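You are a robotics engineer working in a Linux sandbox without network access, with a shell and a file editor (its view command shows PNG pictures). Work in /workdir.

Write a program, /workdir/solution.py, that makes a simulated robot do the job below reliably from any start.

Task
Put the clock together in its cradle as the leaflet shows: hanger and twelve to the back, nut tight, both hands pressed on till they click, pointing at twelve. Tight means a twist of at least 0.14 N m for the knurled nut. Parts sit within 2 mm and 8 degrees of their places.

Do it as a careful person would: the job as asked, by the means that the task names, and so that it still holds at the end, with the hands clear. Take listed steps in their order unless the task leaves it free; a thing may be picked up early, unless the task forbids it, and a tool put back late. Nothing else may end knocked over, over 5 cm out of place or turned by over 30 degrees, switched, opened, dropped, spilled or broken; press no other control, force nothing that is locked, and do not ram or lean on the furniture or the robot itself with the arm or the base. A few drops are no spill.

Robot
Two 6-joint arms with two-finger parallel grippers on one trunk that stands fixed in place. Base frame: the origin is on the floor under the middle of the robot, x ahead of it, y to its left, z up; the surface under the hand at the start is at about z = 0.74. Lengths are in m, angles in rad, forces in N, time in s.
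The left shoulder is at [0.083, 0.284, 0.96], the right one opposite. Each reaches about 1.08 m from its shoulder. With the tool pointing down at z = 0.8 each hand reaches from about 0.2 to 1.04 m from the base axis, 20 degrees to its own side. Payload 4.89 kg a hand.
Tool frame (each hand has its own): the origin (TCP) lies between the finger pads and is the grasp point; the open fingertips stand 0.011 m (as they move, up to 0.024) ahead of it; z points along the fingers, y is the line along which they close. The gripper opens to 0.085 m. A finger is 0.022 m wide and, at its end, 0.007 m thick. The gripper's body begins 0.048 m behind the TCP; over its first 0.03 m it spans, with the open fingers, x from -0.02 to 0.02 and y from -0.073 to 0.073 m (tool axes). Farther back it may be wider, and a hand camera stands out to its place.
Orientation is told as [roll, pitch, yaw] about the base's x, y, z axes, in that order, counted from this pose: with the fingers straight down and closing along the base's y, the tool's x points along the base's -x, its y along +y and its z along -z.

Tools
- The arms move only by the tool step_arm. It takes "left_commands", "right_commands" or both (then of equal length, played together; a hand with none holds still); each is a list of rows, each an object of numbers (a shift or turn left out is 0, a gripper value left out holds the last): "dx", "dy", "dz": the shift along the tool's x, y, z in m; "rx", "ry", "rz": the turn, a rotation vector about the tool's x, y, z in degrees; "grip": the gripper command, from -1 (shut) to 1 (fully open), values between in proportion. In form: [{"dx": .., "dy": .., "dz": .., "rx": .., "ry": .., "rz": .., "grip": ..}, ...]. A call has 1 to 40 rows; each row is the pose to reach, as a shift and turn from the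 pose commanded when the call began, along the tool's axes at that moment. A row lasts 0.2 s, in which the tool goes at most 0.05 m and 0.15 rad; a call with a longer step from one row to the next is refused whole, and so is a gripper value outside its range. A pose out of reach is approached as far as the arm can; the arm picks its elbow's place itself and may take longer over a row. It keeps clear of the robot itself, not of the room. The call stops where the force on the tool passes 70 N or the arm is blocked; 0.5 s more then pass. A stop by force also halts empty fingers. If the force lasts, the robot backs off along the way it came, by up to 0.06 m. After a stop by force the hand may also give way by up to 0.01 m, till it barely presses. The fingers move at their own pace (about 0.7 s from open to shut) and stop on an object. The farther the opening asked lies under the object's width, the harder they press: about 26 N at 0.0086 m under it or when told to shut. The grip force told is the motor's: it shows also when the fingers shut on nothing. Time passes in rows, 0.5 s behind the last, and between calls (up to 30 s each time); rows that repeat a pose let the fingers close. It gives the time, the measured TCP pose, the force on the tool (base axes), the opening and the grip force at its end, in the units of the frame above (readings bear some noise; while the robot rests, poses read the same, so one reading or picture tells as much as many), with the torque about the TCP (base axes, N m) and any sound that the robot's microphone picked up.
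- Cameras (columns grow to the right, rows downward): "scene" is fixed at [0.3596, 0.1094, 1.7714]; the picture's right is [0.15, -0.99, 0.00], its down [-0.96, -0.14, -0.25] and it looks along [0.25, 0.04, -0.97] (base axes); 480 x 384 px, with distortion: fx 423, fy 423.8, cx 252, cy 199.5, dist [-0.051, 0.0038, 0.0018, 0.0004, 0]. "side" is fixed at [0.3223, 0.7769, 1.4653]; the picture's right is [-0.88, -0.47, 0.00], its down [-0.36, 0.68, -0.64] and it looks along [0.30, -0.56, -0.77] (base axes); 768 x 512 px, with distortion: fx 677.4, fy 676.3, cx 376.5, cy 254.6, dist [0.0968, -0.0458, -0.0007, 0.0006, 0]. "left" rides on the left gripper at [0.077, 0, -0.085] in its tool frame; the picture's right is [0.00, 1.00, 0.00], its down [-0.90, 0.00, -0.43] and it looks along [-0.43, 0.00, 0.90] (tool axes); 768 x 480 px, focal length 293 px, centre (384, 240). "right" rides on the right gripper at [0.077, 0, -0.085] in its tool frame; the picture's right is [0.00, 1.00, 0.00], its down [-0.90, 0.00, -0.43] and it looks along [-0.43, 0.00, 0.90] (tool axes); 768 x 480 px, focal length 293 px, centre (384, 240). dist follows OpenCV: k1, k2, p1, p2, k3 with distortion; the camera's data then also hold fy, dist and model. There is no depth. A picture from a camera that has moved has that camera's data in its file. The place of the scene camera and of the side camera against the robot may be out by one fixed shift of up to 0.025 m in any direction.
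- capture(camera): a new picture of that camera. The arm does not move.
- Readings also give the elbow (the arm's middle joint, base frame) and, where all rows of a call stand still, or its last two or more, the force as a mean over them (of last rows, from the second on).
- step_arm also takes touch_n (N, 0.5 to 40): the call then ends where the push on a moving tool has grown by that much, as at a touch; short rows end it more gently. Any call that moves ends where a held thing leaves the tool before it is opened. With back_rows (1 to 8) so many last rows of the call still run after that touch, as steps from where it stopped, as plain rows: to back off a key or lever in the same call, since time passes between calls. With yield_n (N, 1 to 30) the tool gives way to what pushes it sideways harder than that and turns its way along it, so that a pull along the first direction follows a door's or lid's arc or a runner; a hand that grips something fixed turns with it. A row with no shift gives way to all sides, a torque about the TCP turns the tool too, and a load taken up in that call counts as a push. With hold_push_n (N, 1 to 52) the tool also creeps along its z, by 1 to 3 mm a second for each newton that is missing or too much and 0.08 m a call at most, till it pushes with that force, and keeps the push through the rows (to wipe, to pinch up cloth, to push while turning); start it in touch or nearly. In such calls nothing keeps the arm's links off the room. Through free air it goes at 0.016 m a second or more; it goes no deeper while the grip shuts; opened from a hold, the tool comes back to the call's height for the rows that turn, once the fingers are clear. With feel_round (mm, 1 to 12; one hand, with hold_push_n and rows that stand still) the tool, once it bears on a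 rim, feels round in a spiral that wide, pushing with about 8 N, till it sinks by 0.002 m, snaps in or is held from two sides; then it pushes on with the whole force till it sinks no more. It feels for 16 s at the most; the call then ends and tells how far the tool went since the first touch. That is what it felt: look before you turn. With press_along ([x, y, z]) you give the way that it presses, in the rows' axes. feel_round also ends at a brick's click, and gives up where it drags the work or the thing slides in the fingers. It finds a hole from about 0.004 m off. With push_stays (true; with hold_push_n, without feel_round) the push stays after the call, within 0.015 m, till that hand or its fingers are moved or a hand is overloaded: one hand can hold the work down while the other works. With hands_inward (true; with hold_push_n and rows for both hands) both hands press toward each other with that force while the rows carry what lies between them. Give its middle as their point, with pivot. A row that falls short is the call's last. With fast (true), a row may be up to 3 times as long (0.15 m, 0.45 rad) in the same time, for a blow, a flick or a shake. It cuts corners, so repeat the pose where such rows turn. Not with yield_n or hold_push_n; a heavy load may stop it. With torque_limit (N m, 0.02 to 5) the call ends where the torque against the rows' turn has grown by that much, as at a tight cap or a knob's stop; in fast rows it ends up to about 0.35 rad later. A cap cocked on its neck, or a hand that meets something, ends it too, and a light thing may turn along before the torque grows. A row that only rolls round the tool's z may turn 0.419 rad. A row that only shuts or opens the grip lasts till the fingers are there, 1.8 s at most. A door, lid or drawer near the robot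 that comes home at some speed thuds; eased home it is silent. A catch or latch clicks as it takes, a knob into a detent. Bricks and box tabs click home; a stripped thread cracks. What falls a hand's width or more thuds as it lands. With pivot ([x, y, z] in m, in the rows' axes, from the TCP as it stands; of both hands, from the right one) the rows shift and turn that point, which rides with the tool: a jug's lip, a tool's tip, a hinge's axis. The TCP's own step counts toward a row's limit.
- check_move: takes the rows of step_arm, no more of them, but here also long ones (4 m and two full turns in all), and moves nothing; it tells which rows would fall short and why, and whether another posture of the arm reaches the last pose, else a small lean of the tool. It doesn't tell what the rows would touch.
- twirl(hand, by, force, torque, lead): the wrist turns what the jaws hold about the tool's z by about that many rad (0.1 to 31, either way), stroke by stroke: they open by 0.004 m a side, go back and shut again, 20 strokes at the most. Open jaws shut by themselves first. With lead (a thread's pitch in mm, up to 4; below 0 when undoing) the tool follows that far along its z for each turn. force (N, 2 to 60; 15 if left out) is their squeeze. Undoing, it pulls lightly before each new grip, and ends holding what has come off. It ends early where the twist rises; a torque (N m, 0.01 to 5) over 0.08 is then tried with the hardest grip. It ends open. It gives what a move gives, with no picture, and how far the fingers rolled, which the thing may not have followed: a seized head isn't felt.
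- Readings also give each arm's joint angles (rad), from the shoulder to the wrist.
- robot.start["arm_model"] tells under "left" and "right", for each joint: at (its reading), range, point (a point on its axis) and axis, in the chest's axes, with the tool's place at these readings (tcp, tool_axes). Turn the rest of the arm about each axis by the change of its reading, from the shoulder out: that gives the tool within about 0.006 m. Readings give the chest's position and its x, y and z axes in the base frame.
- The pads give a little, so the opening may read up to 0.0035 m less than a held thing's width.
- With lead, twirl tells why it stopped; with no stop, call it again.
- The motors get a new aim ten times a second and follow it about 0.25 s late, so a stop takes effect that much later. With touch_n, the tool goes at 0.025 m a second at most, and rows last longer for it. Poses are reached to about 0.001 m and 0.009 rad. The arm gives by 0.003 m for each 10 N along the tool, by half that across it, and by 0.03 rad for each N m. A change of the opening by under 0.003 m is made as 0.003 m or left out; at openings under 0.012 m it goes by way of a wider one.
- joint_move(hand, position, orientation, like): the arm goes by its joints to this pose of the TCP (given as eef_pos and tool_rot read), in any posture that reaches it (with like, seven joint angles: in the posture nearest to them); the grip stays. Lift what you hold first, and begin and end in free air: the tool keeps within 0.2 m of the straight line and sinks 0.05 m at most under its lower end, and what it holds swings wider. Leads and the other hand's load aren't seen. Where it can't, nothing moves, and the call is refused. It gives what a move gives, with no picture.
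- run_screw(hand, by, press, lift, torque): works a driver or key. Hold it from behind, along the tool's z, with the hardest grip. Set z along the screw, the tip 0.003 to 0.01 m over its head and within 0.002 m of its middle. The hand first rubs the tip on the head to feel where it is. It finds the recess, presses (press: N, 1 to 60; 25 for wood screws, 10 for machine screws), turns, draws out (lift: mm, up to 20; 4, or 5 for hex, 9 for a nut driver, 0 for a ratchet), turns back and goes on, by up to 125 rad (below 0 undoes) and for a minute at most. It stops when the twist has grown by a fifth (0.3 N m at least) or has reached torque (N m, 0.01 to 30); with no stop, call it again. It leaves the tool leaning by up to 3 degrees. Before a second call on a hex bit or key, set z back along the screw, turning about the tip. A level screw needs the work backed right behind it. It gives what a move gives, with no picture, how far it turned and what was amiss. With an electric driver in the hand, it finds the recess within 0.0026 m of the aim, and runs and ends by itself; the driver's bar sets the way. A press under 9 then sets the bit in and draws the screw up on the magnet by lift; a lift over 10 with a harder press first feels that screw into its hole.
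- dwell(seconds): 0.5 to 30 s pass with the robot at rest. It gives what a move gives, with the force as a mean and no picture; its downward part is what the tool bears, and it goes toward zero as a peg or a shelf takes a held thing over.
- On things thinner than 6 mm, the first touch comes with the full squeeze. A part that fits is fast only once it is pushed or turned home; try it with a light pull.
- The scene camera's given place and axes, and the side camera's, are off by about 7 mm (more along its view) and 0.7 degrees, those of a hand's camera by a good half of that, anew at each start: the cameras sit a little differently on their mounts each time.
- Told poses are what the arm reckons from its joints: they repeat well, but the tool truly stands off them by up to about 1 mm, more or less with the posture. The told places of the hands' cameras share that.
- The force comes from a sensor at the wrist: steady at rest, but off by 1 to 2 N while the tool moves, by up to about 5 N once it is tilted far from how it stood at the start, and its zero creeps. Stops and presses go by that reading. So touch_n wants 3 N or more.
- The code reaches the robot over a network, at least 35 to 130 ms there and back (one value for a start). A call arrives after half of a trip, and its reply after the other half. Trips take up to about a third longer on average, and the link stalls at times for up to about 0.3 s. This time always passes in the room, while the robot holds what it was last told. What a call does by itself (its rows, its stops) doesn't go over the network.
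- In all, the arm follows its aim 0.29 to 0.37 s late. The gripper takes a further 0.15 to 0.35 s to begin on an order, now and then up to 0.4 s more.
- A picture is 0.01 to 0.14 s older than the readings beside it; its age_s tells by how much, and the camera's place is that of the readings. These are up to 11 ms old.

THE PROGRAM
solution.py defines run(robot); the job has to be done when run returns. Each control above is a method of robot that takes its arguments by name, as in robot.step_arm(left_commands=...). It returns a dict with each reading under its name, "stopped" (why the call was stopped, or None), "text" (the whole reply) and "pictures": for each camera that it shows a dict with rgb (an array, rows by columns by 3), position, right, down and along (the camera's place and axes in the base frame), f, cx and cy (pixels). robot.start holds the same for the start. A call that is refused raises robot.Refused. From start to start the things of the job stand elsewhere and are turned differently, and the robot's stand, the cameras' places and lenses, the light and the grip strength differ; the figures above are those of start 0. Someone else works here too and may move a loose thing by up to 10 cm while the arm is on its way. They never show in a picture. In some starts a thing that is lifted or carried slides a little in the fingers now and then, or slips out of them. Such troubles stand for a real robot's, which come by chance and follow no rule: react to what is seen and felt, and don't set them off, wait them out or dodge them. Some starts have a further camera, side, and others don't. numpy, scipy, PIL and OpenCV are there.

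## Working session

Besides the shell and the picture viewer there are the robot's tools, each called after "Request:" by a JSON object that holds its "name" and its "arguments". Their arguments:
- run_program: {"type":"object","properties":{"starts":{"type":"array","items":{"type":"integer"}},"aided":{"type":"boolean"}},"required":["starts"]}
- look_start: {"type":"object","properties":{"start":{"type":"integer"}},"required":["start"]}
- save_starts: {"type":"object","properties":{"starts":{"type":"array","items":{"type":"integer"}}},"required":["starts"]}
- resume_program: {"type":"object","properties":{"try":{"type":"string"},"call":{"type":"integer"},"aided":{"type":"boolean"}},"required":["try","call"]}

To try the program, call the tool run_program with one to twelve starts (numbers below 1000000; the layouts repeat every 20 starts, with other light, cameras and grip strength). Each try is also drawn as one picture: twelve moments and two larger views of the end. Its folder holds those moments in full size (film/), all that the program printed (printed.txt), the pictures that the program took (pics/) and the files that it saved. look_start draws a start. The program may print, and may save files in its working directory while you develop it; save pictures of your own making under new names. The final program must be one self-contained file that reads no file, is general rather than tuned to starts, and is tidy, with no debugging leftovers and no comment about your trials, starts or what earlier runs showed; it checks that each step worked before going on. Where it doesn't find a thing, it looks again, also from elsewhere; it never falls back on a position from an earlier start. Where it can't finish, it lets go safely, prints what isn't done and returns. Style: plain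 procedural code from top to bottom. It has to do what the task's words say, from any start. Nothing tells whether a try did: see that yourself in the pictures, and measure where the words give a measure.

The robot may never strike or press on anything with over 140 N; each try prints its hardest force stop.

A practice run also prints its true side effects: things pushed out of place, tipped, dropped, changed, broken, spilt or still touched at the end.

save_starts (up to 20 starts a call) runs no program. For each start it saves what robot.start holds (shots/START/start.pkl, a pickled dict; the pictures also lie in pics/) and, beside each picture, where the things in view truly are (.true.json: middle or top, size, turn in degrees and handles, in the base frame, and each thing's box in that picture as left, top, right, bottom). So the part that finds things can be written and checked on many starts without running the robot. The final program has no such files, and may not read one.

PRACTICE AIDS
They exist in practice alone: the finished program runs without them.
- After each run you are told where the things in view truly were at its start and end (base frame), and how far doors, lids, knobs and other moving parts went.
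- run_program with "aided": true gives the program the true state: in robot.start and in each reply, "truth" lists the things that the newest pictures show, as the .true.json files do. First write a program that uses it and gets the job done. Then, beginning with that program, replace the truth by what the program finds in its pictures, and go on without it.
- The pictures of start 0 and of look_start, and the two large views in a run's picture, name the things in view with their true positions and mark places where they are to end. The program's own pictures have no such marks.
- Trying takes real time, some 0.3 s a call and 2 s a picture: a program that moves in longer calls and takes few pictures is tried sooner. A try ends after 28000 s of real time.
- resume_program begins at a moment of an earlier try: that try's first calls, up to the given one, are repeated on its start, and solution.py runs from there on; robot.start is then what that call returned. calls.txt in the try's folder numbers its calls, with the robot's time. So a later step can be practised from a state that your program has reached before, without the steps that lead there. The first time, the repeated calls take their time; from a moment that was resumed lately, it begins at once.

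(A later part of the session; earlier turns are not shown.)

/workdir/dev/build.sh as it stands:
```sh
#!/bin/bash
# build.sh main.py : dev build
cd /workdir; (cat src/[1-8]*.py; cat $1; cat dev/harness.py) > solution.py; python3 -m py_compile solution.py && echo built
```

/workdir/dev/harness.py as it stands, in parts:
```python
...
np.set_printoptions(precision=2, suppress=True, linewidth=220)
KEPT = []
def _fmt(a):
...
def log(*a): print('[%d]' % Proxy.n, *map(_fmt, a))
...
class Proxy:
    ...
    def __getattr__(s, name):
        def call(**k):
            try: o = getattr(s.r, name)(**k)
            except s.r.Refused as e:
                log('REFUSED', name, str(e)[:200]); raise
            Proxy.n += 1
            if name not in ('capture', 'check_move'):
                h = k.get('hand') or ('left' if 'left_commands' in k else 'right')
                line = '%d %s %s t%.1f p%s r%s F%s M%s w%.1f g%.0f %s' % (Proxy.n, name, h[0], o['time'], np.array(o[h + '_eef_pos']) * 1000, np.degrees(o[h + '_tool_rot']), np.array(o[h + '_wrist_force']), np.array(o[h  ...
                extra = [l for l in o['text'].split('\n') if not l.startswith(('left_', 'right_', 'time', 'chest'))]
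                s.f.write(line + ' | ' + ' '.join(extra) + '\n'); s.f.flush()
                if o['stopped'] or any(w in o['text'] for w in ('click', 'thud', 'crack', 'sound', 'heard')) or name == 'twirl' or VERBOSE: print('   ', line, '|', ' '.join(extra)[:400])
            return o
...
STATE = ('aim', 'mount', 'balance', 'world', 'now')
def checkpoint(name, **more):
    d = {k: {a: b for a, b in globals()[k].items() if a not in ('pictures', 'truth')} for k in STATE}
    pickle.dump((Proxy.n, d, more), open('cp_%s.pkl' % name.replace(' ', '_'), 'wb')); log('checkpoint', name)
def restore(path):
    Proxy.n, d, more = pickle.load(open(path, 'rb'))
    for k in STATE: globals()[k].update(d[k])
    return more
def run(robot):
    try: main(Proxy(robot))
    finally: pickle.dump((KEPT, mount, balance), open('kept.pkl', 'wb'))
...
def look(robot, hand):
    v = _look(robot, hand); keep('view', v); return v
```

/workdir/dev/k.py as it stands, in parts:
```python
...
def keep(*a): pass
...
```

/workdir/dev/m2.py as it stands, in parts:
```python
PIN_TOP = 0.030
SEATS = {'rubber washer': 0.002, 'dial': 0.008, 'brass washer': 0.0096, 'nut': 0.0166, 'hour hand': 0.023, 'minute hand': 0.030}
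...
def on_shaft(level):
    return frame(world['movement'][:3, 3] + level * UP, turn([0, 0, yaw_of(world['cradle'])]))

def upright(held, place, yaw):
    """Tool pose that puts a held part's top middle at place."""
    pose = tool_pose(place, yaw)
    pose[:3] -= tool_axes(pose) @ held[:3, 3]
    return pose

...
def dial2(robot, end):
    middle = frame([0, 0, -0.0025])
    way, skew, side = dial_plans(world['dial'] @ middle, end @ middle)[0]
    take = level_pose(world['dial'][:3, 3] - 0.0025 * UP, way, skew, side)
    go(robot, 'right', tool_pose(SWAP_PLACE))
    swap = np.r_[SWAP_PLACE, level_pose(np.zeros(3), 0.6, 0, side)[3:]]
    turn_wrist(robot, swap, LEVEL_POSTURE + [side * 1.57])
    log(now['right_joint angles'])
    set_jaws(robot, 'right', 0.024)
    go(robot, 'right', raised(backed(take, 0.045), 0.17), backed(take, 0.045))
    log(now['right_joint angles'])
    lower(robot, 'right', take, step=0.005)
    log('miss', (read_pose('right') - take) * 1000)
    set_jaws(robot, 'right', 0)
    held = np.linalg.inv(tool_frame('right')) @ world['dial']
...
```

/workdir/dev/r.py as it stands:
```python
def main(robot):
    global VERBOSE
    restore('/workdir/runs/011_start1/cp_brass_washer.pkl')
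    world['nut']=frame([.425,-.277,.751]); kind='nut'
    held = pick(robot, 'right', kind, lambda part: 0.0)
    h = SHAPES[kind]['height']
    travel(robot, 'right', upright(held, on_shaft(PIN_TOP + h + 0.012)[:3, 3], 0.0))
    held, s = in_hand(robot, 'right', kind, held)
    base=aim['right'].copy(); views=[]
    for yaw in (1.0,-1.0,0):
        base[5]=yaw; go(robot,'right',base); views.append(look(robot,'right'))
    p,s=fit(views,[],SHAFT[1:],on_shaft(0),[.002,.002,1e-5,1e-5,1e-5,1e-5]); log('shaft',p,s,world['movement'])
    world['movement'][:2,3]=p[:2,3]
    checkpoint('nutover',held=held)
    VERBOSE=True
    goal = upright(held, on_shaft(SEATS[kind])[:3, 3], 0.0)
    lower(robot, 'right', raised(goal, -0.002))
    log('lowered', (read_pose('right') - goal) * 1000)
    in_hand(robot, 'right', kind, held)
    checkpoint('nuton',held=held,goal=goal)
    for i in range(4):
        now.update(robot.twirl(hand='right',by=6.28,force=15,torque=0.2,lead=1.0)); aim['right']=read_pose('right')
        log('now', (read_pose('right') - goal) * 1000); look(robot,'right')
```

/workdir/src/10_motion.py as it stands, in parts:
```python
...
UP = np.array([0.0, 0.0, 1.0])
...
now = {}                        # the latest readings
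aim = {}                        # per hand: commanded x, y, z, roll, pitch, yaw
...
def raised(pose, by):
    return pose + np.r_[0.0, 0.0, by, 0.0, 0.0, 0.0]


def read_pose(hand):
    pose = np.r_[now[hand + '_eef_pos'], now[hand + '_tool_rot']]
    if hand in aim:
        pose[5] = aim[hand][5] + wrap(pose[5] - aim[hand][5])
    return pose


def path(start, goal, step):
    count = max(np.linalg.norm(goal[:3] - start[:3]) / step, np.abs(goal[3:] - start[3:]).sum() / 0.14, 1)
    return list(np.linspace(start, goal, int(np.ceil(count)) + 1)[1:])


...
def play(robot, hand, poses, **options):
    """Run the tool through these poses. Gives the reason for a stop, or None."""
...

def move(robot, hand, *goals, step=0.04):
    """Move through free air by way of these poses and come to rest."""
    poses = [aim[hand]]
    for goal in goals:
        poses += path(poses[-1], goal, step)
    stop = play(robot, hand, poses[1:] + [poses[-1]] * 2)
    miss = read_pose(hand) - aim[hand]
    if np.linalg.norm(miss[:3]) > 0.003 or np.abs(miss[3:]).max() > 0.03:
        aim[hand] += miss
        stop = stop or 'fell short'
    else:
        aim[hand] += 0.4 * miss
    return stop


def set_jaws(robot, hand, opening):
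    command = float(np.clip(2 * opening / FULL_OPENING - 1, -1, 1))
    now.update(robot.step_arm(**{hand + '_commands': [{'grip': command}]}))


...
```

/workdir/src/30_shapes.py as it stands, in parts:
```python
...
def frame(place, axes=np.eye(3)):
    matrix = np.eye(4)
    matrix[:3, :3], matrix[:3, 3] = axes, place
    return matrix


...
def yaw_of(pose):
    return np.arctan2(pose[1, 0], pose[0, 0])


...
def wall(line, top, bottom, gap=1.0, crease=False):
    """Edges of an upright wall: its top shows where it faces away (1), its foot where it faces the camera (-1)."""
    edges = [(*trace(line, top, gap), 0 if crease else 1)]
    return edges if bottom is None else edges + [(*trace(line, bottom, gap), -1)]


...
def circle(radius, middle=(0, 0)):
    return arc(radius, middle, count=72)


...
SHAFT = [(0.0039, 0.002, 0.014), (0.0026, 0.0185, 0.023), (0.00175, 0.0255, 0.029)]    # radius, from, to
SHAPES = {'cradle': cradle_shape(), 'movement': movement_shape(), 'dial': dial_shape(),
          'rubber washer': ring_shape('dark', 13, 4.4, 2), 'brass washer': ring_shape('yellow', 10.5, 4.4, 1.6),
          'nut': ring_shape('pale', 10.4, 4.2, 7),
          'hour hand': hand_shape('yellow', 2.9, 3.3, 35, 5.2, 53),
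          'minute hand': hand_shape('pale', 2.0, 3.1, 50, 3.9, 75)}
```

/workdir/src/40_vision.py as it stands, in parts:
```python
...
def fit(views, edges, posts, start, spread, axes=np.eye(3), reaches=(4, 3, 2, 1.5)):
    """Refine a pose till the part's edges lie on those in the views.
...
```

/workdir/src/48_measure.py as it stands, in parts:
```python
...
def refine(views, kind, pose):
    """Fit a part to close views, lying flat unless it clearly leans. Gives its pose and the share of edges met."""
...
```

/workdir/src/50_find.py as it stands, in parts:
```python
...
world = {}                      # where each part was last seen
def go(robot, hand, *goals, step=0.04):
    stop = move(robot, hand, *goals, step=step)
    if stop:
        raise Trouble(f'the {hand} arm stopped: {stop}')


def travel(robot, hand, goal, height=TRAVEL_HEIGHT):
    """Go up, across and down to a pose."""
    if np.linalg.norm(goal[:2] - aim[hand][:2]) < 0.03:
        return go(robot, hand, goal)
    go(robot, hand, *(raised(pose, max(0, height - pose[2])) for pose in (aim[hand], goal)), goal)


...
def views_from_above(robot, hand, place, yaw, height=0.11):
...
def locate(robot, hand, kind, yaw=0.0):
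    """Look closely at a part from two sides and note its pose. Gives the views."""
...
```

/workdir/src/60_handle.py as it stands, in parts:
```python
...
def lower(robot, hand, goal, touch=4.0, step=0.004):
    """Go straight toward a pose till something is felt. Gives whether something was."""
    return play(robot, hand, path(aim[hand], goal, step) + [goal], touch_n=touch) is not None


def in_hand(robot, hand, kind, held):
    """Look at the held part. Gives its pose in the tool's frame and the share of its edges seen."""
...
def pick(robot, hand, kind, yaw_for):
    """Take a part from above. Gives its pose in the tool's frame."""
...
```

```bash
cd /workdir; cat runs/012_start1/trace.txt; tail -3 runs/011_start1/trace.txt; grep joint_move runs/011_start1/trace.txt
```

```text
159 step_arm r t258.9 p[636.  119.9 899.7] r[ 0.11  0.   -0.11] F[0.1 0.5 0.2] M[-0.07  0.02  0.01] w34.8 g0  | right joints allow a turn about the tool's z of: [2.443, -3.491]
160 step_arm r t263.0 p[ 425.3 -277.2  853.1] r[  0.    0.  -57.3] F[0.1 0.5 0.4] M[-0.08  0.02  0.01] w35.1 g0  | right joints allow a turn about the tool's z of: [1.92, -4.014]
154 step_arm r t253.7 p[636.3 120.  857.5] r[-0.06 -0.29 -0.17] F[0.6 0.5 0.4] M[-0.08  0.08  0.01] w20.8 g20 {'touch_n': 4.0} | right joints allow a turn about the tool's z of: [2.443, -3.491] stopped in row 9 (right hand): the force on the tool changed by as much as was asked; the commanded pose now lies on the row's line, as far along as the tool got
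156 step_arm r t255.1 p[636.2 120.  857.7] r[ 0.11  0.17 -0.23] F[0.  0.3 0. ] M[-0.05  0.01  0.  ] w30.7 g0  | right joints allow a turn about the tool's z of: [2.443, -3.491]
157 step_arm r t256.6 p[636.2 119.9 907.8] r[ 0.11  0.17 -0.23] F[0.3 0.4 0.1] M[-0.07  0.04  0.01] w30.7 g0  | right joints allow a turn about the tool's z of: [2.443, -3.491]
115 joint_move r t190.8 p[ 580.3 -100.  1160.5] r[ 90.18  -0.11 -55.29] F[-0.9 -3.1  4.2] M[-0.3   0.48  0.36] w35.6 g0 {'position': [0.58, -0.1, 1.16], 'orientation': [1.5707963267948966, 0.0, -0.9707963267948966], 'like': [0.5, 0.2, 0.0, 1.9, 0.53, -1.57, 1.57]} | 
139 joint_move r t230.2 p[ 580.3 -100.  1160.1] r[0.   0.11 0.23] F[-0.3  0.8  0.4] M[-0.13 -0.04  0.  ] w20.0 g0 {'position': [0.58, -0.1, 1.16], 'orientation': [0.0, 0.0, 0.0], 'like': [0.13, 0.09, 0.0, 1.71, 1.8, 1.57, 0.13]} | 
```

```bash
cd /workdir; python3 - <<'E'
s=open('dev/harness.py').read()
s=s.replace("    for k in STATE: globals()[k].update(d[k])\n","    for k in STATE: globals()[k].update(d[k])\n    now.update(ROBOT[0].start)\n    for h in aim: aim[h] = read_pose(h)\n")
s=s.replace("    try: main(Proxy(robot))","    ROBOT.append(robot)\n    try: main(Proxy(robot))").replace("KEPT = []","KEPT = []; ROBOT = []")
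open('dev/harness.py','w').write(s)
E
sed -i 's/LEVEL_POSTURE + \[side \* 1.57\]/LEVEL_POSTURE + [-side * 1.57]/' dev/m2.py; dev/build.sh "dev/m2.py dev/r.py"
```

```text
built
```

Request:
{"name": "resume_program", "arguments": {"try": "011_start1", "call": 157, "aided": true}}

```text
start 1: the program ran to its end; ended at 412 s after 30 calls; force stops 0; side effects: none; picture: runs/013_start1/film.png
truly, at the start (base frame, m): clock movement middle [0.603, 0.015, 0.763], turned 23.0 degrees; rubber washer middle [0.492, -0.085, 0.756], turned -95.0 degrees; poured clock face middle [0.53, 0.257, 0.818], turned -86.0 degrees; brass washer middle [0.488, -0.14, 0.756], turned -95.0 degrees; knurled nut middle [0.425, -0.277, 0.744], turned -167.0 degrees; hour hand middle [0.598, -0.119, 0.758], turned -95.0 degrees; minute hand middle [0.604, -0.18, 0.758], turned -95.0 degrees; dial rest middle [0.53, 0.257, 0.777], turned -114.0 degrees; clock parts board middle [0.555, -0.146, 0.747], turned -95.0 degrees; leaflet middle [0.847, 0.188, 0.873], turned -103.0 degrees
truly, at the end (base frame, m): clock movement middle [0.646, 0.119, 0.825], turned -92.0 degrees; rubber washer middle [0.635, 0.12, 0.819], turned -99.0 degrees; poured clock face middle [0.635, 0.119, 0.823], turned -94.0 degrees; brass washer middle [0.635, 0.119, 0.827], turned -100.0 degrees; knurled nut middle [0.635, 0.12, 0.833], turned -163.0 degrees; hour hand middle [0.598, -0.119, 0.758], turned -95.0 degrees; minute hand middle [0.604, -0.18, 0.758], turned -95.0 degrees; dial rest middle [0.53, 0.257, 0.777], turned -114.0 degrees; leaflet middle [0.847, 0.188, 0.873], turned -103.0 degrees; clock parts board middle [0.555, -0.146, 0.747], turned -95.0 degrees
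[163] locate nut [ 425.71 -277.04  747.14] yaw -0.0 tilt 0.0
[165] refined [ 425.67 -277.09  746.55] yaw -0.0 tilt 0.0 0.792
[167] grip miss [ 0.23 -0.21  0.05 -2.    4.    0.  ]
[170] in hand nut [ 0.17  0.14 18.86] was [ 0.15  0.25 18.95] tilt 1.519 support 0.736
[172] in hand nut [ 0.24  0.16 18.78] was [ 0.17  0.14 18.86] tilt 2.200 support 0.672
[178] shaft [635.22 120.38 817.56] yaw 0.1 tilt 0.0 0.595 [635.62 119.98 817.56] yaw -0.1 tilt 0.0
[178] checkpoint nutover
    179 step_arm r t292.6 p[635.1 120.2 858.5] r[-0.11 -0.11 -0.06] F[-0.3  0.8  1.5] M[-0.1  -0.05  0.01] w20.3 g20 {'touch_n': 4.0} | right joints allow a turn about the tool's z of: [2.443, -3.491] stopped in row 9 (right hand): the force on the tool changed by as much as was asked; the commanded pose now lies on the row's line, as far along as the tool got
[179] lowered [-0.36 -0.03  5.56 -2.   -2.   -1.  ]
[180] in hand nut [ 0.31  0.07 18.65] was [ 0.24  0.16 18.78] tilt 2.701 support 0.798
[180] checkpoint nuton
    181 twirl r t322.7 p[635.3 120.  858. ] r[0.11 0.   0.8 ] F[0.4 0.9 0.7] M[-0.13  0.05  0.01] w31.7 g0 {'by': 6.28, 'force': 15, 'torque': 0.2, 'lead': 1.0} | fingers rolled: 6.283 strokes: 4
[181] now [-0.16 -0.23  5.06  2.    0.   14.  ]
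    183 twirl r t352.7 p[635.1 120.3 858. ] r[0.4 0.4 0.8] F[-0.1  0.7  0.3] M[-0.11 -0.02  0.01] w31.7 g0 {'by': 6.28, 'force': 15, 'torque': 0.2, 'lead': 1.0} | fingers rolled: 6.283 strokes: 4
[183] now [-0.36  0.07  5.06  7.    7.   14.  ]
    185 twirl r t382.7 p[635.4 120.1 857.7] r[0.97 0.57 0.92] F[0.4 0.5 0.5] M[-0.07  0.05  0.01] w31.7 g0 {'by': 6.28, 'force': 15, 'torque': 0.2, 'lead': 1.0} | fingers rolled: 6.283 strokes: 4
[185] now [-0.06 -0.13  4.76 17.   10.   16.  ]
    187 twirl r t412.4 p[635.1 119.8 858. ] r[1.2  0.69 1.09] F[-0.1  0.4  0.2] M[-0.07 -0.03  0.01] w31.7 g0 {'by': 6.28, 'force': 15, 'torque': 0.2, 'lead': 1.0} | fingers rolled: 6.283 strokes: 4
[187] now [-0.36 -0.43  5.06 21.   12.   19.  ]
```

```bash
cd /workdir; grep -E "twirl" runs/013_start1/trace.txt | head -1; python3 dev/k.py 013 t 167 170 178 180 182 184 186 188
```

```text
181 twirl r t322.7 p[635.3 120.  858. ] r[0.11 0.   0.8 ] F[0.4 0.9 0.7] M[-0.13  0.05  0.01] w31.7 g0 {'by': 6.28, 'force': 15, 'torque': 0.2, 'lead': 1.0} | fingers rolled: 6.283 strokes: 4
```

View /workdir/v/a.png

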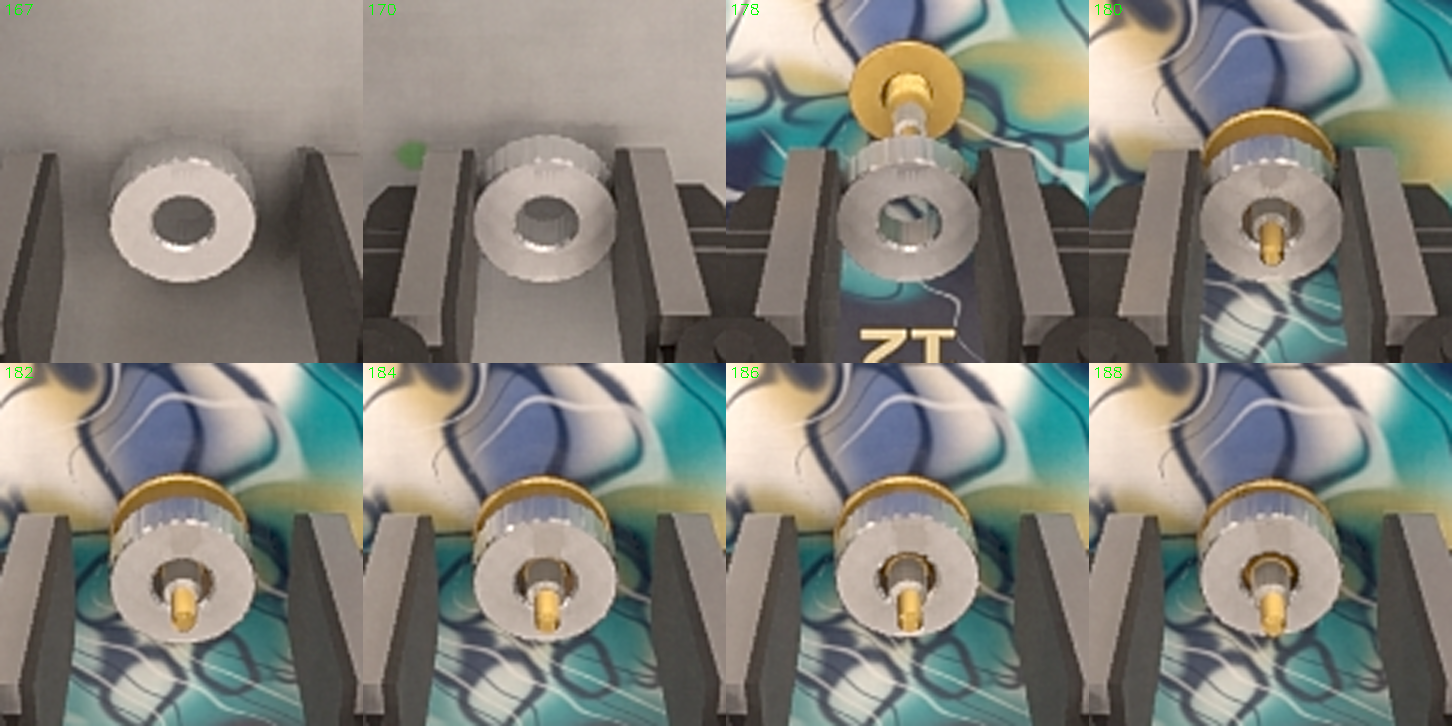

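```bash
cd /workdir; cat > dev/r.py <<'E'
def main(robot):
    global VERBOSE
    more=restore('/workdir/runs/013_start1/cp_nuton.pkl'); goal=more['goal']; kind='nut'
    VERBOSE=True
    for i in range(8):
        now.update(robot.twirl(hand='right',by=6.28,force=15,torque=0.2,lead=1.0)); aim['right']=read_pose('right')
        print([k for k in now if not k.startswith(('left','right'))])
        text=now['text']
        go(robot,'right',raised(goal,0.004),goal)
        v=look(robot,'right'); n=on_shaft(0.019); n,s=fit([v],SHAPES['nut']['edges'][:1],[],max((n@frame([0,0,z]) for z in np.arange(-.004,.004,.001)),key=lambda p: fit([v],SHAPES['nut']['edges'][:1],[],p,[1e-5]*6,reaches=(1.5,))[1]),[1e-5,1e-5,.003,1e-5,1e-5,1e-5]); log('nut',n,s)
        if 'rolled: 6.28' not in text: break
    go(robot,'right',raised(goal,0.05))
    world['dial']=on_shaft(0.008); locate(robot,'right','dial')
    checkpoint('nut')
E
dev/build.sh "dev/m2.py dev/r.py"; grep -n twirl runs/013_start1/calls.txt
```

```text
built
180:180 322.7 s twirl
182:182 352.7 s twirl
184:184 382.7 s twirl
186:186 412.4 s twirl
```

Request:
{"name": "resume_program", "arguments": {"try": "013_start1", "call": 179, "aided": true}}

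```text
start 1: the program ran to its end; ended at 506 s after 26 calls; force stops 0; side effects: none; picture: runs/014_start1/film.png
truly, at the start (base frame, m): clock movement middle [0.603, 0.015, 0.763], turned 23.0 degrees; rubber washer middle [0.492, -0.085, 0.756], turned -95.0 degrees; poured clock face middle [0.53, 0.257, 0.818], turned -86.0 degrees; brass washer middle [0.488, -0.14, 0.756], turned -95.0 degrees; knurled nut middle [0.425, -0.277, 0.744], turned -167.0 degrees; hour hand middle [0.598, -0.119, 0.758], turned -95.0 degrees; minute hand middle [0.604, -0.18, 0.758], turned -95.0 degrees; dial rest middle [0.53, 0.257, 0.777], turned -114.0 degrees; clock parts board middle [0.555, -0.146, 0.747], turned -95.0 degrees; leaflet middle [0.847, 0.188, 0.873], turned -103.0 degrees
truly, at the end (base frame, m): clock movement middle [0.646, 0.12, 0.825], turned -89.0 degrees; poured clock face middle [0.635, 0.119, 0.823], turned -92.0 degrees; brass washer middle [0.635, 0.12, 0.827], turned -98.0 degrees; knurled nut middle [0.635, 0.12, 0.831], turned -177.0 degrees; hour hand middle [0.598, -0.119, 0.758], turned -95.0 degrees; minute hand middle [0.604, -0.18, 0.758], turned -95.0 degrees; dial rest middle [0.53, 0.257, 0.777], turned -114.0 degrees; leaflet middle [0.847, 0.188, 0.873], turned -103.0 degrees; clock parts board middle [0.555, -0.146, 0.747], turned -95.0 degrees
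'stopped in row 12 (right hand)', 'stopped in row 6 (right hand)', 'stopped in row 9 (right hand)', 'taken', 'truth', 'pictures', 'fingers rolled', 'strokes']
    194 step_arm r t448.8 p[635.1 120.5 853.3] r[-0.17 -0.11 -0.23] F[0.3 0.7 0.4] M[-0.11  0.03  0.01] w31.7 g0  | right joints allow a turn about the tool's z of: [2.443, -3.491]
[195] nut [635.22 120.38 835.13] yaw 0.1 tilt 0.0 0.736
    196 twirl r t478.3 p[634.8 120.1 852.6] r[-0.4  -0.23  0.4 ] F[0.  0.3 0.2] M[-0.03 -0.02  0.01] w31.7 g0 {'by': 6.28, 'force': 15, 'torque': 0.2, 'lead': 1.0} | fingers rolled: 6.283 strokes: 4
['stopped', 'text', 'time', 'chest position', 'chest axes', 'arm_model', 'stopped in row 5 (right hand)', 'stopped in row 12 (right hand)', 'stopped in row 6 (right hand)', 'stopped in row 9 (right hand)', 'taken', 'truth', 'pictures', 'fingers rolled', 'strokes']
    197 step_arm r t479.8 p[636.1 120.7 852.6] r[-0.4  -0.17 -0.11] F[-0.1  0.5  0.1] M[-0.06 -0.02  0.  ] w31.7 g0  | right joints allow a turn about the tool's z of: [2.443, -3.491]
[198] nut [635.22 120.38 834.28] yaw 0.1 tilt 0.0 0.713
    199 twirl r t494.6 p[635.8 119.6 852.7] r[  0.    -0.34 -49.22] F[ 0.3  0.8 -0.1] M[-0.1   0.04  0.01] w31.7 g0 {'by': 6.28, 'force': 15, 'torque': 0.2, 'lead': 1.0} | fingers rolled: 0.593 strokes: 2 stopped: the twist at the wrist rose to the torque asked for
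['stopped', 'text', 'time', 'chest position', 'chest axes', 'arm_model', 'stopped in row 5 (right hand)', 'stopped in row 12 (right hand)', 'stopped in row 6 (right hand)', 'stopped in row 9 (right hand)', 'taken', 'truth', 'pictures', 'fingers rolled', 'strokes']
    200 step_arm r t497.3 p[635.4 120.3 853.2] r[ 0.11 -0.11  0.4 ] F[-0.1  0.5 -0.6] M[-0.07 -0.02  0.01] w31.7 g0  | right joints allow a turn about the tool's z of: [2.443, -3.491]
[201] nut [635.22 120.38 834.48] yaw 0.1 tilt 0.0 0.661
    202 step_arm r t498.9 p[635.3 120.3 902.6] r[ 0.11 -0.11  0.4 ] F[0.5 0.5 0. ] M[-0.06  0.06  0.  ] w31.7 g0  | right joints allow a turn about the tool's z of: [2.443, -3.491]
    203 step_arm r t501.6 p[635.1 120.6 935.5] r[ 0.    0.29 57.3 ] F[ 0.   1.  -0.5] M[-0.13  0.    0.  ] w31.7 g0  | right joints allow a turn about the tool's z of: [3.316, -2.618]
    205 step_arm r t505.8 p[635.1 120.4 935.6] r[  0.     0.   -57.18] F[0.2 0.2 0.1] M[-0.03  0.04  0.01] w31.7 g0  | right joints allow a turn about the tool's z of: [1.396, -4.538]
[206] locate dial [634.52 120.13 826.12] yaw -1.6 tilt 0.0
[206] checkpoint nut
```

```bash
cd /workdir; cat >> dev/m2.py <<'E'
def hand_over(robot, kind):
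    held = pick(robot, 'right', kind, yaw_of)
    yaw = yaw_of(world['dial'])
    travel(robot, 'right', upright(held, on_shaft(PIN_TOP + 0.006 + 0.022)[:3, 3], yaw))
    base=aim['right'].copy(); views=[]
    for swing in (1.0,-1.0,0):
        base[5]=yaw+swing; go(robot,'right',base); views.append(look(robot,'right'))
    edges=[(p+0.0166*UP,n,s) for p,n,s in SHAPES['nut']['edges'][:2]] if kind=='hour hand' else [(p+0.023*UP,n,s) for p,n,s in wall(circle(7.1), -0.2, None, 0.5, True)]
    p,s=fit(views,edges,SHAFT[2:],on_shaft(0),[.002,.002,.002,1e-5,1e-5,1e-5]); log('shaft',p,s,world['movement'])
    q,s=fit(views,[],SHAFT[2:],p,[.002,.002,1e-5,1e-5,1e-5,1e-5]); log('pin only',q,s)
    for v in views: keep('shaft',v,p)
    world['movement'][:3,3]=p[:3,3]
    held, s = in_hand(robot, 'right', kind, held)
    checkpoint(kind+' over',held=held)
    return held
E
cat > dev/r.py <<'E'
def main(robot):
    global VERBOSE
    restore('/workdir/runs/014_start1/cp_nut.pkl'); kind='hour hand'
    held=hand_over(robot,kind)
    VERBOSE=True
    goal = upright(held, on_shaft(SEATS[kind])[:3, 3], yaw_of(world['dial']))
    go(robot,'right',raised(goal,0.016))
    lower(robot, 'right', raised(goal, -0.002))
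    log('lowered', (read_pose('right') - goal) * 1000)
    in_hand(robot, 'right', kind, held)
    for f in (5,10,15,20):
        play(robot,'right',[aim['right']]*5,hold_push_n=f); aim['right']=read_pose('right')
        log('pushed',f, (read_pose('right') - goal) * 1000)
        in_hand(robot, 'right', kind, held)
    set_jaws(robot,'right',0.024); go(robot,'right',raised(aim['right'],0.03)); look(robot,'right')
    checkpoint('hour')
E
dev/build.sh "dev/m2.py dev/r.py"; tail -2 runs/014_start1/calls.txt
```

```text
built
204 505.8 s step_arm
205 505.8 s capture
```

Request:
{"name": "resume_program", "arguments": {"try": "014_start1", "call": 205, "aided": true}}

```text
start 1: the program crashed; ended at 550 s after 33 calls; force stops 0; side effects: none; picture: runs/015_start1/film.png
truly, at the start (base frame, m): clock movement middle [0.603, 0.015, 0.763], turned 23.0 degrees; rubber washer middle [0.492, -0.085, 0.756], turned -95.0 degrees; poured clock face middle [0.53, 0.257, 0.818], turned -86.0 degrees; brass washer middle [0.488, -0.14, 0.756], turned -95.0 degrees; knurled nut middle [0.425, -0.277, 0.744], turned -167.0 degrees; hour hand middle [0.598, -0.119, 0.758], turned -95.0 degrees; minute hand middle [0.604, -0.18, 0.758], turned -95.0 degrees; dial rest middle [0.53, 0.257, 0.777], turned -114.0 degrees; clock parts board middle [0.555, -0.146, 0.747], turned -95.0 degrees; leaflet middle [0.847, 0.188, 0.873], turned -103.0 degrees
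truly, at the end (base frame, m): clock movement middle [0.646, 0.12, 0.825], turned -89.0 degrees; poured clock face middle [0.635, 0.119, 0.823], turned -92.0 degrees; brass washer middle [0.635, 0.12, 0.827], turned -98.0 degrees; knurled nut middle [0.635, 0.12, 0.831], turned -177.0 degrees; hour hand middle [0.654, 0.119, 0.839], turned -92.0 degrees; minute hand middle [0.604, -0.18, 0.758], turned -95.0 degrees; dial rest middle [0.53, 0.257, 0.777], turned -114.0 degrees; leaflet middle [0.847, 0.188, 0.873], turned -103.0 degrees; clock parts board middle [0.556, -0.146, 0.747], turned -95.0 degrees
upport 0.812
    230 step_arm r t541.8 p[635.1 119.9 862.4] r[ 0.11 -0.11 -1.49] F[-0.3  0.2  4.4] M[-0.09  0.03  0.02] w14.3 g20 {'hold_push_n': 5} | right joints allow a turn about the tool's z of: [2.443, -3.665]
[230] pushed 5 [-0.3  -0.35  1.61  2.   -2.    1.15]
[231] in hand hour hand [ 0.3   0.06 20.01] was [ 0.25  0.11 19.98] tilt 1.499 support 0.811
    232 step_arm r t543.5 p[635.6 120.  862.2] r[ 0.11 -0.23 -1.49] F[-0.7  0.1  9.4] M[-0.11  0.04  0.02] w14.3 g20 {'hold_push_n': 10} | right joints allow a turn about the tool's z of: [2.443, -3.665]
[232] pushed 10 [ 0.2  -0.25  1.41  2.   -4.    1.15]
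[233] in hand hour hand [ 0.29  0.04 19.99] was [ 0.25  0.11 19.98] tilt 1.637 support 0.814
    234 step_arm r t545.3 p[635.4 120.  861.2] r[ 0.23 -0.29 -1.49] F[-0.9  0.9 13. ] M[-0.14  0.1   0.02] w14.3 g20 {'hold_push_n': 15} | right joints allow a turn about the tool's z of: [2.443, -3.665] heard: snap
[234] pushed 15 [-0.   -0.25  0.41  4.   -5.    1.15]
[235] in hand hour hand [ 0.2   0.08 20.02] was [ 0.25  0.11 19.98] tilt 1.559 support 0.759
    236 step_arm r t547.1 p[635.8 120.2 858.7] r[ 0.17 -0.52 -1.49] F[-0.4 -0.9 17.8] M[-0.15  0.05  0.02] w14.3 g20 {'hold_push_n': 20} | right joints allow a turn about the tool's z of: [2.443, -3.665]
[236] pushed 20 [ 0.4  -0.05 -2.09  3.   -9.    1.15]
[237] in hand hour hand [-1.07  0.11 19.87] was [ 0.25  0.11 19.98] tilt 2.513 support 0.782
    238 step_arm r t548.9 p[635.8 120.2 858.8] r[ 0.17 -0.52 -1.49] F[0.1 0.8 0.6] M[-0.11  0.    0.01] w23.7 g0  | right joints allow a turn about the tool's z of: [2.443, -3.665]
    239 step_arm r t550.2 p[635.3 119.4 879.2] r[ 0.   -0.11 -1.49] F[0.  0.4 0. ] M[-0.07  0.    0.  ] w23.7 g0  | right joints allow a turn about the tool's z of: [2.443, -3.665]
Traceback (most recent call last):
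  File "solution.py", line 988, in run
    try: main(Proxy(robot))
         ~~~~^^^^^^^^^^^^^^
  File "solution.py", line 942, in main
    set_jaws(robot,'right',0.024); go(robot,'right',raised(aim['right'],0.03)); look(robot,'right')
                                   ~~^^^^^^^^^^^^^^^^^^^^^^^^^^^^^^^^^^^^^^^^^
  File "solution.py", line 592, in go
    raise Trouble(f'the {hand} arm stopped: {stop}')
<run_path>.Trouble: the right arm stopped: fell short
```

```bash
cd /workdir; head -14 runs/015_start1/printed.txt | cut -c1-260; python3 dev/k.py 015 p 218 225 226 229 235 237
```

```text
[211] locate hour hand [ 580.31 -117.5   760.46] yaw -4.6 tilt 0.0
[213] refined [ 580.23 -117.42  760.33] yaw -4.6 tilt 0.0 0.761
[215] grip miss [ 0.07  0.12  0.27  2.   -0.    0.58]
[218] in hand hour hand [ 0.35  0.08 20.  ] was [ 0.06 -0.16 19.97] tilt 0.578 support 0.817
[225] shaft [635.15 120.37 817.81] yaw 0.1 tilt 0.0 0.570 [635.22 120.38 817.56] yaw -0.1 tilt 0.0
[225] pin only [634.94 118.25 817.81] yaw 0.1 tilt 0.0 0.330
[226] in hand hour hand [ 0.25  0.11 19.98] was [ 0.35  0.08 20.  ] tilt 1.366 support 0.843
[226] checkpoint hour hand over
    227 step_arm r t538.2 p[635.3 120.8 876.5] r[ 0.   -0.11 -1.49] F[-0.1  0.2  0. ] M[-0.04 -0.02  0.01] w14.3 g20  | right joints allow a turn about the tool's z of: [2.443, -3.665]
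    228 step_arm r t540.0 p[634.9 119.8 862.5] r[ 0.   -0.11 -1.49] F[0.1 0.9 0.9] M[-0.12  0.02  0.02] w14.3 g20 {'touch_n': 4.0} | right joints allow a turn about the tool's z of: [2.443, -3.665] stopped in row 6 (right hand): the force on the tool changed b
[228] lowered [-0.5  -0.45  1.71  0.   -2.    1.15]
[229] in hand hour hand [ 0.32  0.09 20.  ] was [ 0.25  0.11 19.98] tilt 1.307 support 0.812
    230 step_arm r t541.8 p[635.1 119.9 862.4] r[ 0.11 -0.11 -1.49] F[-0.3  0.2  4.4] M[-0.09  0.03  0.02] w14.3 g20 {'hold_push_n': 5} | right joints allow a turn about the tool's z of: [2.443, -3.665]
[230] pushed 5 [-0.3  -0.35  1.61  2.   -2.    1.15]
```

View /workdir/v/a.png

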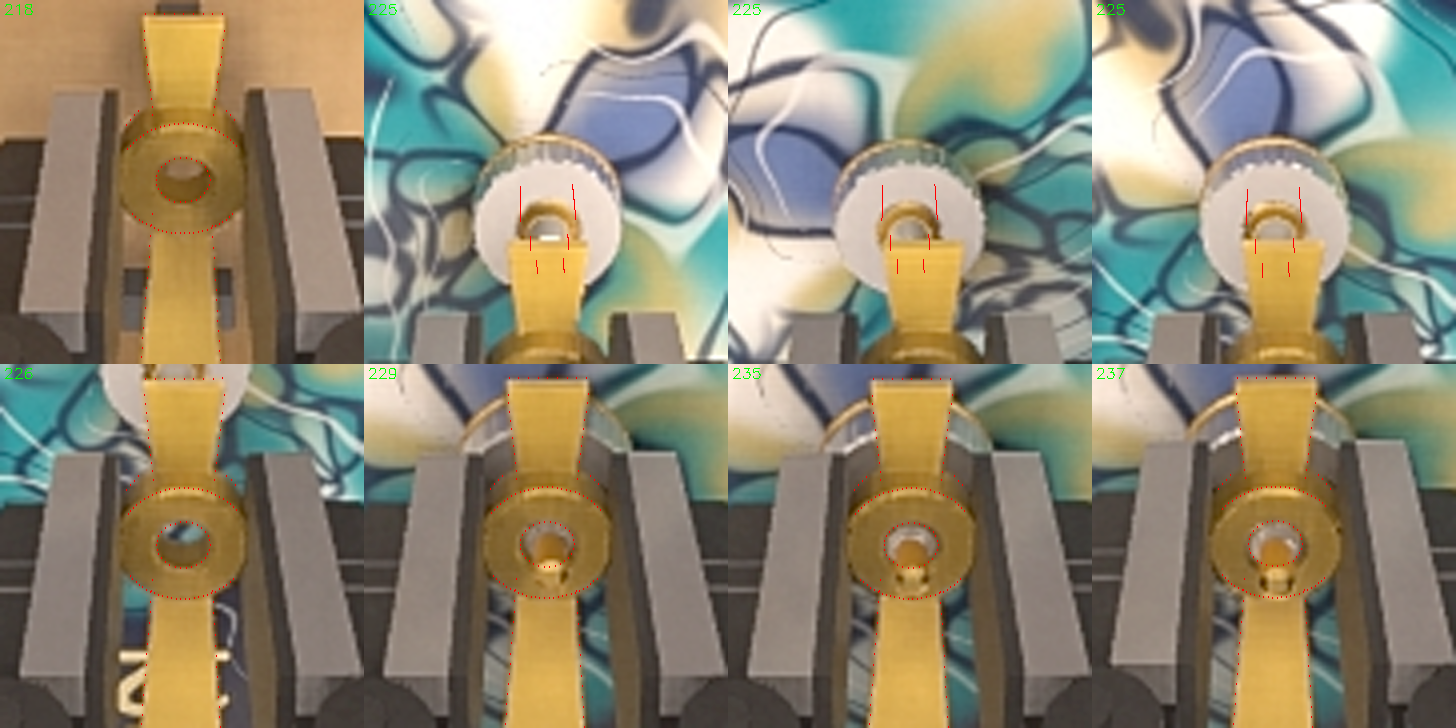

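```bash
cd /workdir; cat > dev/r.py <<'E'
def main(robot):
    global VERBOSE
    more=restore('/workdir/runs/015_start1/cp_hour_hand_over.pkl'); VERBOSE=True
    print(read_pose('right')*1000)
    play(robot,'right',[aim['right']]*5,hold_push_n=15); aim['right']=read_pose('right'); print(now['text'])
    now.update(robot.dwell(seconds=1))
    play(robot,'right',[aim['right']]*3)
    set_jaws(robot,'right',0.024)
    now.update(robot.dwell(seconds=1))
    play(robot,'right',[raised(aim['right'],0.03)]*3)
    now.update(robot.dwell(seconds=1))
E
dev/build.sh "dev/m2.py dev/r.py"; tail -14 runs/015_start1/calls.txt
```

```text
built
225 536.9 s capture
226 538.2 s step_arm
227 540.0 s step_arm
228 540.0 s capture
229 541.8 s step_arm
230 541.8 s capture
231 543.5 s step_arm
232 543.6 s capture
233 545.3 s step_arm
234 545.4 s capture
235 547.1 s step_arm
236 547.1 s capture
237 548.9 s step_arm
238 550.2 s step_arm
```

Request:
{"name": "resume_program", "arguments": {"try": "015_start1", "call": 227, "aided": true}}

```text
start 1: the program ran to its end; ended at 551 s after 7 calls; force stops 0; side effects: none; picture: runs/016_start1/film.png
truly, at the start (base frame, m): clock movement middle [0.603, 0.015, 0.763], turned 23.0 degrees; rubber washer middle [0.492, -0.085, 0.756], turned -95.0 degrees; poured clock face middle [0.53, 0.257, 0.818], turned -86.0 degrees; brass washer middle [0.488, -0.14, 0.756], turned -95.0 degrees; knurled nut middle [0.425, -0.277, 0.744], turned -167.0 degrees; hour hand middle [0.598, -0.119, 0.758], turned -95.0 degrees; minute hand middle [0.604, -0.18, 0.758], turned -95.0 degrees; dial rest middle [0.53, 0.257, 0.777], turned -114.0 degrees; clock parts board middle [0.555, -0.146, 0.747], turned -95.0 degrees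; leaflet middle [0.847, 0.188, 0.873], turned -103.0 degrees
truly, at the end (base frame, m): clock movement middle [0.646, 0.12, 0.825], turned -89.0 degrees; poured clock face middle [0.635, 0.12, 0.823], turned -92.0 degrees; brass washer middle [0.635, 0.12, 0.827], turned -98.0 degrees; knurled nut middle [0.635, 0.12, 0.831], turned -177.0 degrees; hour hand middle [0.654, 0.119, 0.839], turned -92.0 degrees; minute hand middle [0.604, -0.18, 0.758], turned -95.0 degrees; dial rest middle [0.53, 0.257, 0.777], turned -114.0 degrees; leaflet middle [0.847, 0.188, 0.873], turned -103.0 degrees; clock parts board middle [0.556, -0.146, 0.747], turned -95.0 degrees
[634.8 119.7 862.6   0.   -2.  -26. ]
    227 step_arm r t541.7 p[635.5 120.  861. ] r[ 0.11 -0.29 -1.49] F[-1.9 -1.  13.5] M[-0.08  0.08  0.02] w14.3 g20 {'hold_push_n': 15} | right joints allow a turn about the tool's z of: [2.443, -3.665] heard: snap
time: 541.7
left_eef_pos: [0.3999, 0.66, 1.0607]
left_tool_rot: [-0.002, 0.0, -0.003]
left_wrist_force: [0.3, 0.0, 0.1]
left_mean force: [0.14, -0.15, -0.02]
left_moment: [0.01, 0.01, 0.02]
left_width: 0.0853
left_grip_force: 0.1
left_joint angles: [-0.942, -0.215, 0.0, 1.972, 1.756, 1.571, -0.946]
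left_elbow: [0.0118, 0.342, 1.3749]
right_eef_pos: [0.6355, 0.12, 0.861]
right_tool_rot: [0.002, -0.005, -0.026]
right_wrist_force: [-1.9, -1.0, 13.5]
right_mean force: [-1.79, -0.94, 11.79]
right_moment: [-0.08, 0.08, 0.02]
right_width: 0.0143
right_grip_force: 19.7
right_joint angles: [0.583, 0.827, 0.0, 1.124, 1.955, 1.571, 0.609]
right_elbow: [0.317, -0.2419, 1.2479]
right joints allow a turn about the tool's z of: [2.443, -3.665]
chest position: [-0.0003, -0.0001, 0.9599]
chest axes: [[1.0, 0.0, 0.0003], [0.0, 1.0, 0.0001], [-0.0003, -0.0001, 1.0]]
heard: snap
    228 dwell r t543.2 p[635.7 120.1 861. ] r[ 0.17 -0.29 -1.49] F[-1.3 -0.8 13. ] M[-0.06  0.1   0.02] w14.3 g20 {'seconds': 1} | 
    229 step_arm r t544.5 p[635.8 120.2 861. ] r[ 0.17 -0.29 -1.49] F[-1.3 -0.7 13.3] M[-0.07  0.06  0.02] w14.3 g19  | right joints allow a turn about the tool's z of: [2.443, -3.665]
    230 step_arm r t546.2 p[635.8 120.1 861.1] r[ 0.17 -0.29 -1.49] F[0.4 0.4 0.3] M[-0.05  0.05  0.02] w24.4 g0  | right joints allow a turn about the tool's z of: [2.443, -3.665]
    231 dwell r t547.8 p[635.8 120.1 861.1] r[ 0.17 -0.29 -1.49] F[0.4 0.4 0.2] M[-0.05  0.06  0.02] w24.4 g0 {'seconds': 1} | 
    232 step_arm r t549.1 p[635.  119.3 883.9] r[ 0.17 -0.29 -1.49] F[ 0.4  0.5 -0.3] M[-0.08  0.05  0.  ] w24.4 g0  | right joints allow a turn about the tool's z of: [2.443, -3.665]
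    233 dwell r t550.6 p[635.  119.3 883.8] r[ 0.17 -0.29 -1.49] F[ 0.4  0.6 -0.6] M[-0.08  0.05  0.  ] w24.4 g0 {'seconds': 1} |
```

```bash
cd /workdir
python3 - <<'E'
s=open('src/10_motion.py').read()
a=s.index('def move'); b=s.index('def set_jaws')
s=s[:a]+'''def move(robot, hand, *goals, step=0.04):
    """Move through free air by way of these poses and come to rest. Gives what was amiss, or None."""
    for route in (goals, goals[-1:]):
        poses = [aim[hand]]
        for goal in route:
            poses += path(poses[-1], goal, step)
        stop = play(robot, hand, poses[1:] + [poses[-1]] * 2)
        if stop:
            return stop
        miss = read_pose(hand) - aim[hand]
        if np.linalg.norm(miss[:3]) < 0.0015 and np.abs(miss[3:]).max() < 0.02:
            aim[hand] += 0.4 * miss
            return None
        aim[hand] += miss
    return 'the pose is out of reach'


'''+s[b:]
open('src/10_motion.py','w').write(s)
E
cat > dev/r.py <<'E'
def main(robot):
    global VERBOSE
    more=restore('/workdir/runs/015_start1/cp_hour_hand_over.pkl')
    world['hour hand']=on_shaft(0.024); views=views_from_above(robot,'right',on_shaft(0.024)[:3,3],0,0.05)
    p,s=refine(views,'hour hand',world['hour hand']); log('hour',p,s)
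    for v in views: keep('hour hand',v,p)
    q,s=fit(views,[],SHAFT[2:],frame(p[:3,3]-0.024*UP),[.002,.002,1e-5,1e-5,1e-5,1e-5],reaches=(1.5,)); log('pin only',q,s)
    world['movement'][:2,3]=p[:2,3]
    kind='minute hand'
    held = pick(robot, 'right', kind, yaw_of)
    yaw = yaw_of(world['dial'])
    goal = upright(held, on_shaft(0.031)[:3, 3], yaw)
    travel(robot, 'right', raised(goal,0.012))
    held, s = in_hand(robot, 'right', kind, held)
    checkpoint('minute over',held=held)
    goal = upright(held, on_shaft(0.031)[:3, 3], yaw)
    for dx,dy in ((2.5,0),(0,2),(1.5,0),(0,1.5),(-1.5,0),(0,-1.5),(1,0),(0,1),(-1,0),(0,-1),(.5,0),(0,0)):
        g=goal+np.r_[dx/1000,dy/1000,0,0,0,0]
        go(robot,'right',raised(g,0.012),raised(g,0.008),step=0.01); a=(read_pose('right')-goal)[:2]*1000
        lower(robot,'right',raised(g,-0.002))
        log('try',dx,dy,a,(read_pose('right')-goal)[:3]*1000,now['right_wrist_force'])
        go(robot,'right',raised(aim['right'],0.01))
    in_hand(robot, 'right', kind, held)
E
sed -i "s/if o\['stopped'\] or any(w in o\['text'\] for w in ('click', 'thud', 'crack', 'sound', 'heard'))/if (o['stopped'] and 'as much as was asked' not in o['text']) or 'heard' in o['text']/; s/if not l.startswith(('left_', 'right_', 'time', 'chest'))/if not l.startswith(('left', 'right', 'time', 'chest'))/" dev/harness.py
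dev/build.sh "dev/m2.py dev/r.py"; tail -1 runs/016_start1/calls.txt
```

```text
built
234 550.6 s dwell
```

Request:
{"name": "resume_program", "arguments": {"try": "016_start1", "call": 234, "aided": true}}

```text
start 1: the program ran to its end; ended at 628 s after 55 calls; force stops 0; side effects: ck minute is still touched; picture: runs/017_start1/film.png
truly, at the start (base frame, m): clock movement middle [0.603, 0.015, 0.763], turned 23.0 degrees; rubber washer middle [0.492, -0.085, 0.756], turned -95.0 degrees; poured clock face middle [0.53, 0.257, 0.818], turned -86.0 degrees; brass washer middle [0.488, -0.14, 0.756], turned -95.0 degrees; knurled nut middle [0.425, -0.277, 0.744], turned -167.0 degrees; hour hand middle [0.598, -0.119, 0.758], turned -95.0 degrees; minute hand middle [0.604, -0.18, 0.758], turned -95.0 degrees; dial rest middle [0.53, 0.257, 0.777], turned -114.0 degrees; clock parts board middle [0.555, -0.146, 0.747], turned -95.0 degrees; leaflet middle [0.847, 0.188, 0.873], turned -103.0 degrees
truly, at the end (base frame, m): clock movement middle [0.647, 0.12, 0.825], turned -90.0 degrees; poured clock face middle [0.635, 0.119, 0.823], turned -93.0 degrees; brass washer middle [0.635, 0.12, 0.827], turned -99.0 degrees; knurled nut middle [0.636, 0.12, 0.831], turned -178.0 degrees; hour hand middle [0.654, 0.119, 0.839], turned -93.0 degrees; minute hand middle [0.665, 0.119, 0.857], turned -92.0 degrees; dial rest middle [0.53, 0.257, 0.777], turned -114.0 degrees; leaflet middle [0.847, 0.188, 0.873], turned -103.0 degrees; clock parts board middle [0.556, -0.146, 0.747], turned -95.0 degrees
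[230] hour [635.79 120.34 841.6 ] yaw -2.9 tilt 0.0 0.638
[230] pin only [635.5  120.24 817.6 ] yaw 0.0 tilt 0.0 0.795
[235] locate minute hand [ 575.44 -177.11  760.08] yaw -4.6 tilt 0.0
[237] refined [ 575.3  -177.22  760.13] yaw -4.6 tilt 0.0 0.752
[239] grip miss [ 0.    0.22  0.67 -2.    4.    2.51]
[242] in hand minute hand [-0.17  0.06 19.61] was [-0.09 -0.18 19.57] tilt 0.182 support 0.792
[244] in hand minute hand [-0.38  0.09 19.62] was [-0.17  0.06 19.61] tilt 0.618 support 0.794
[244] checkpoint minute over
[246] try 2.500 0 [2.59 0.14] [2.69 0.14 4.17] [0.0, 0.6, 0.6]
[249] try 0 2 [0.29 2.14] [0.39 2.14 4.27] [0.1, 1.1, 1.0]
[252] try 1.500 0 [1.69 0.04] [1.29 0.24 3.37] [0.4, 0.4, 0.6]
[255] try 0 1.500 [0.29 1.44] [0.49 1.44 3.67] [-0.1, -0.1, 0.7]
[258] try -1.500 0 [-1.51 -0.06] [-1.61  0.14  4.07] [-0.5, 0.4, 1.6]
[261] try 0 -1.500 [ 0.19 -1.36] [ 0.19 -0.86  2.87] [-0.3, 1.2, 0.9]
[264] try 1 0 [0.79 0.34] [0.89 0.24 2.67] [0.2, 0.8, -0.1]
[267] try 0 1 [0.19 1.14] [0.39 1.04 3.07] [-0.7, 0.3, 1.1]
[270] try -1 0 [-1.21  0.14] [-0.51  0.14  2.57] [0.5, 1.0, -0.3]
[273] try 0 -1 [ 0.79 -0.56] [ 0.29 -0.96  3.37] [-0.2, 1.1, 0.6]
[276] try 0.500 0 [ 0.89 -0.26] [ 0.49 -0.06  2.37] [0.3, 0.5, 0.1]
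[279] try 0 0 [ 0.59 -0.16] [ 0.19  0.04 -0.23] [0.3, 0.7, 0.7]
[281] in hand minute hand [-0.38  0.11 19.62] was [-0.38  0.09 19.62] tilt 1.334 support 0.818
```

```bash
cd /workdir; cat > dev/r.py <<'E'
def main(robot):
    global VERBOSE
    held=restore('/workdir/runs/017_start1/cp_minute_over.pkl')['held']; kind='minute hand'
    yaw = yaw_of(world['dial'])
    goal = upright(held, on_shaft(0.031)[:3, 3], yaw)
    for opt in (dict(),dict(yield_n=1),dict(feel_round=2)):
      for dx,dy in ((1.3,0),(0,-1.3),(-2,1)):
        g=goal+np.r_[dx/1000,dy/1000,0,0,0,0]
        go(robot,'right',raised(g,0.012),raised(g,0.008),step=0.01)
        lower(robot,'right',raised(g,-0.002)); a=(read_pose('right')-goal)[:3]*1000
        try: play(robot,'right',[aim['right']]*10,hold_push_n=7,**opt)
        except robot.Refused: break
        log('try',opt,a,(read_pose('right')-goal)*1000,now['right_wrist_force'],now['stopped'])
        if 'feel_round' in opt: print([l for l in now['text'].split('\n') if not l.startswith(('left','right','chest'))])
        aim['right']=read_pose('right')
        go(robot,'right',raised(aim['right'],0.014))
    in_hand(robot, 'right', kind, held)
E
dev/build.sh "dev/m2.py dev/r.py"; grep -c . runs/017_start1/calls.txt; tail -1 runs/017_start1/trace.txt | cut -c1-30; tail -2 runs/017_start1/calls.txt
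```

```text
built
289
280 step_arm r t628.3 p[635.7 
288 628.3 s step_arm
289 628.3 s capture
```

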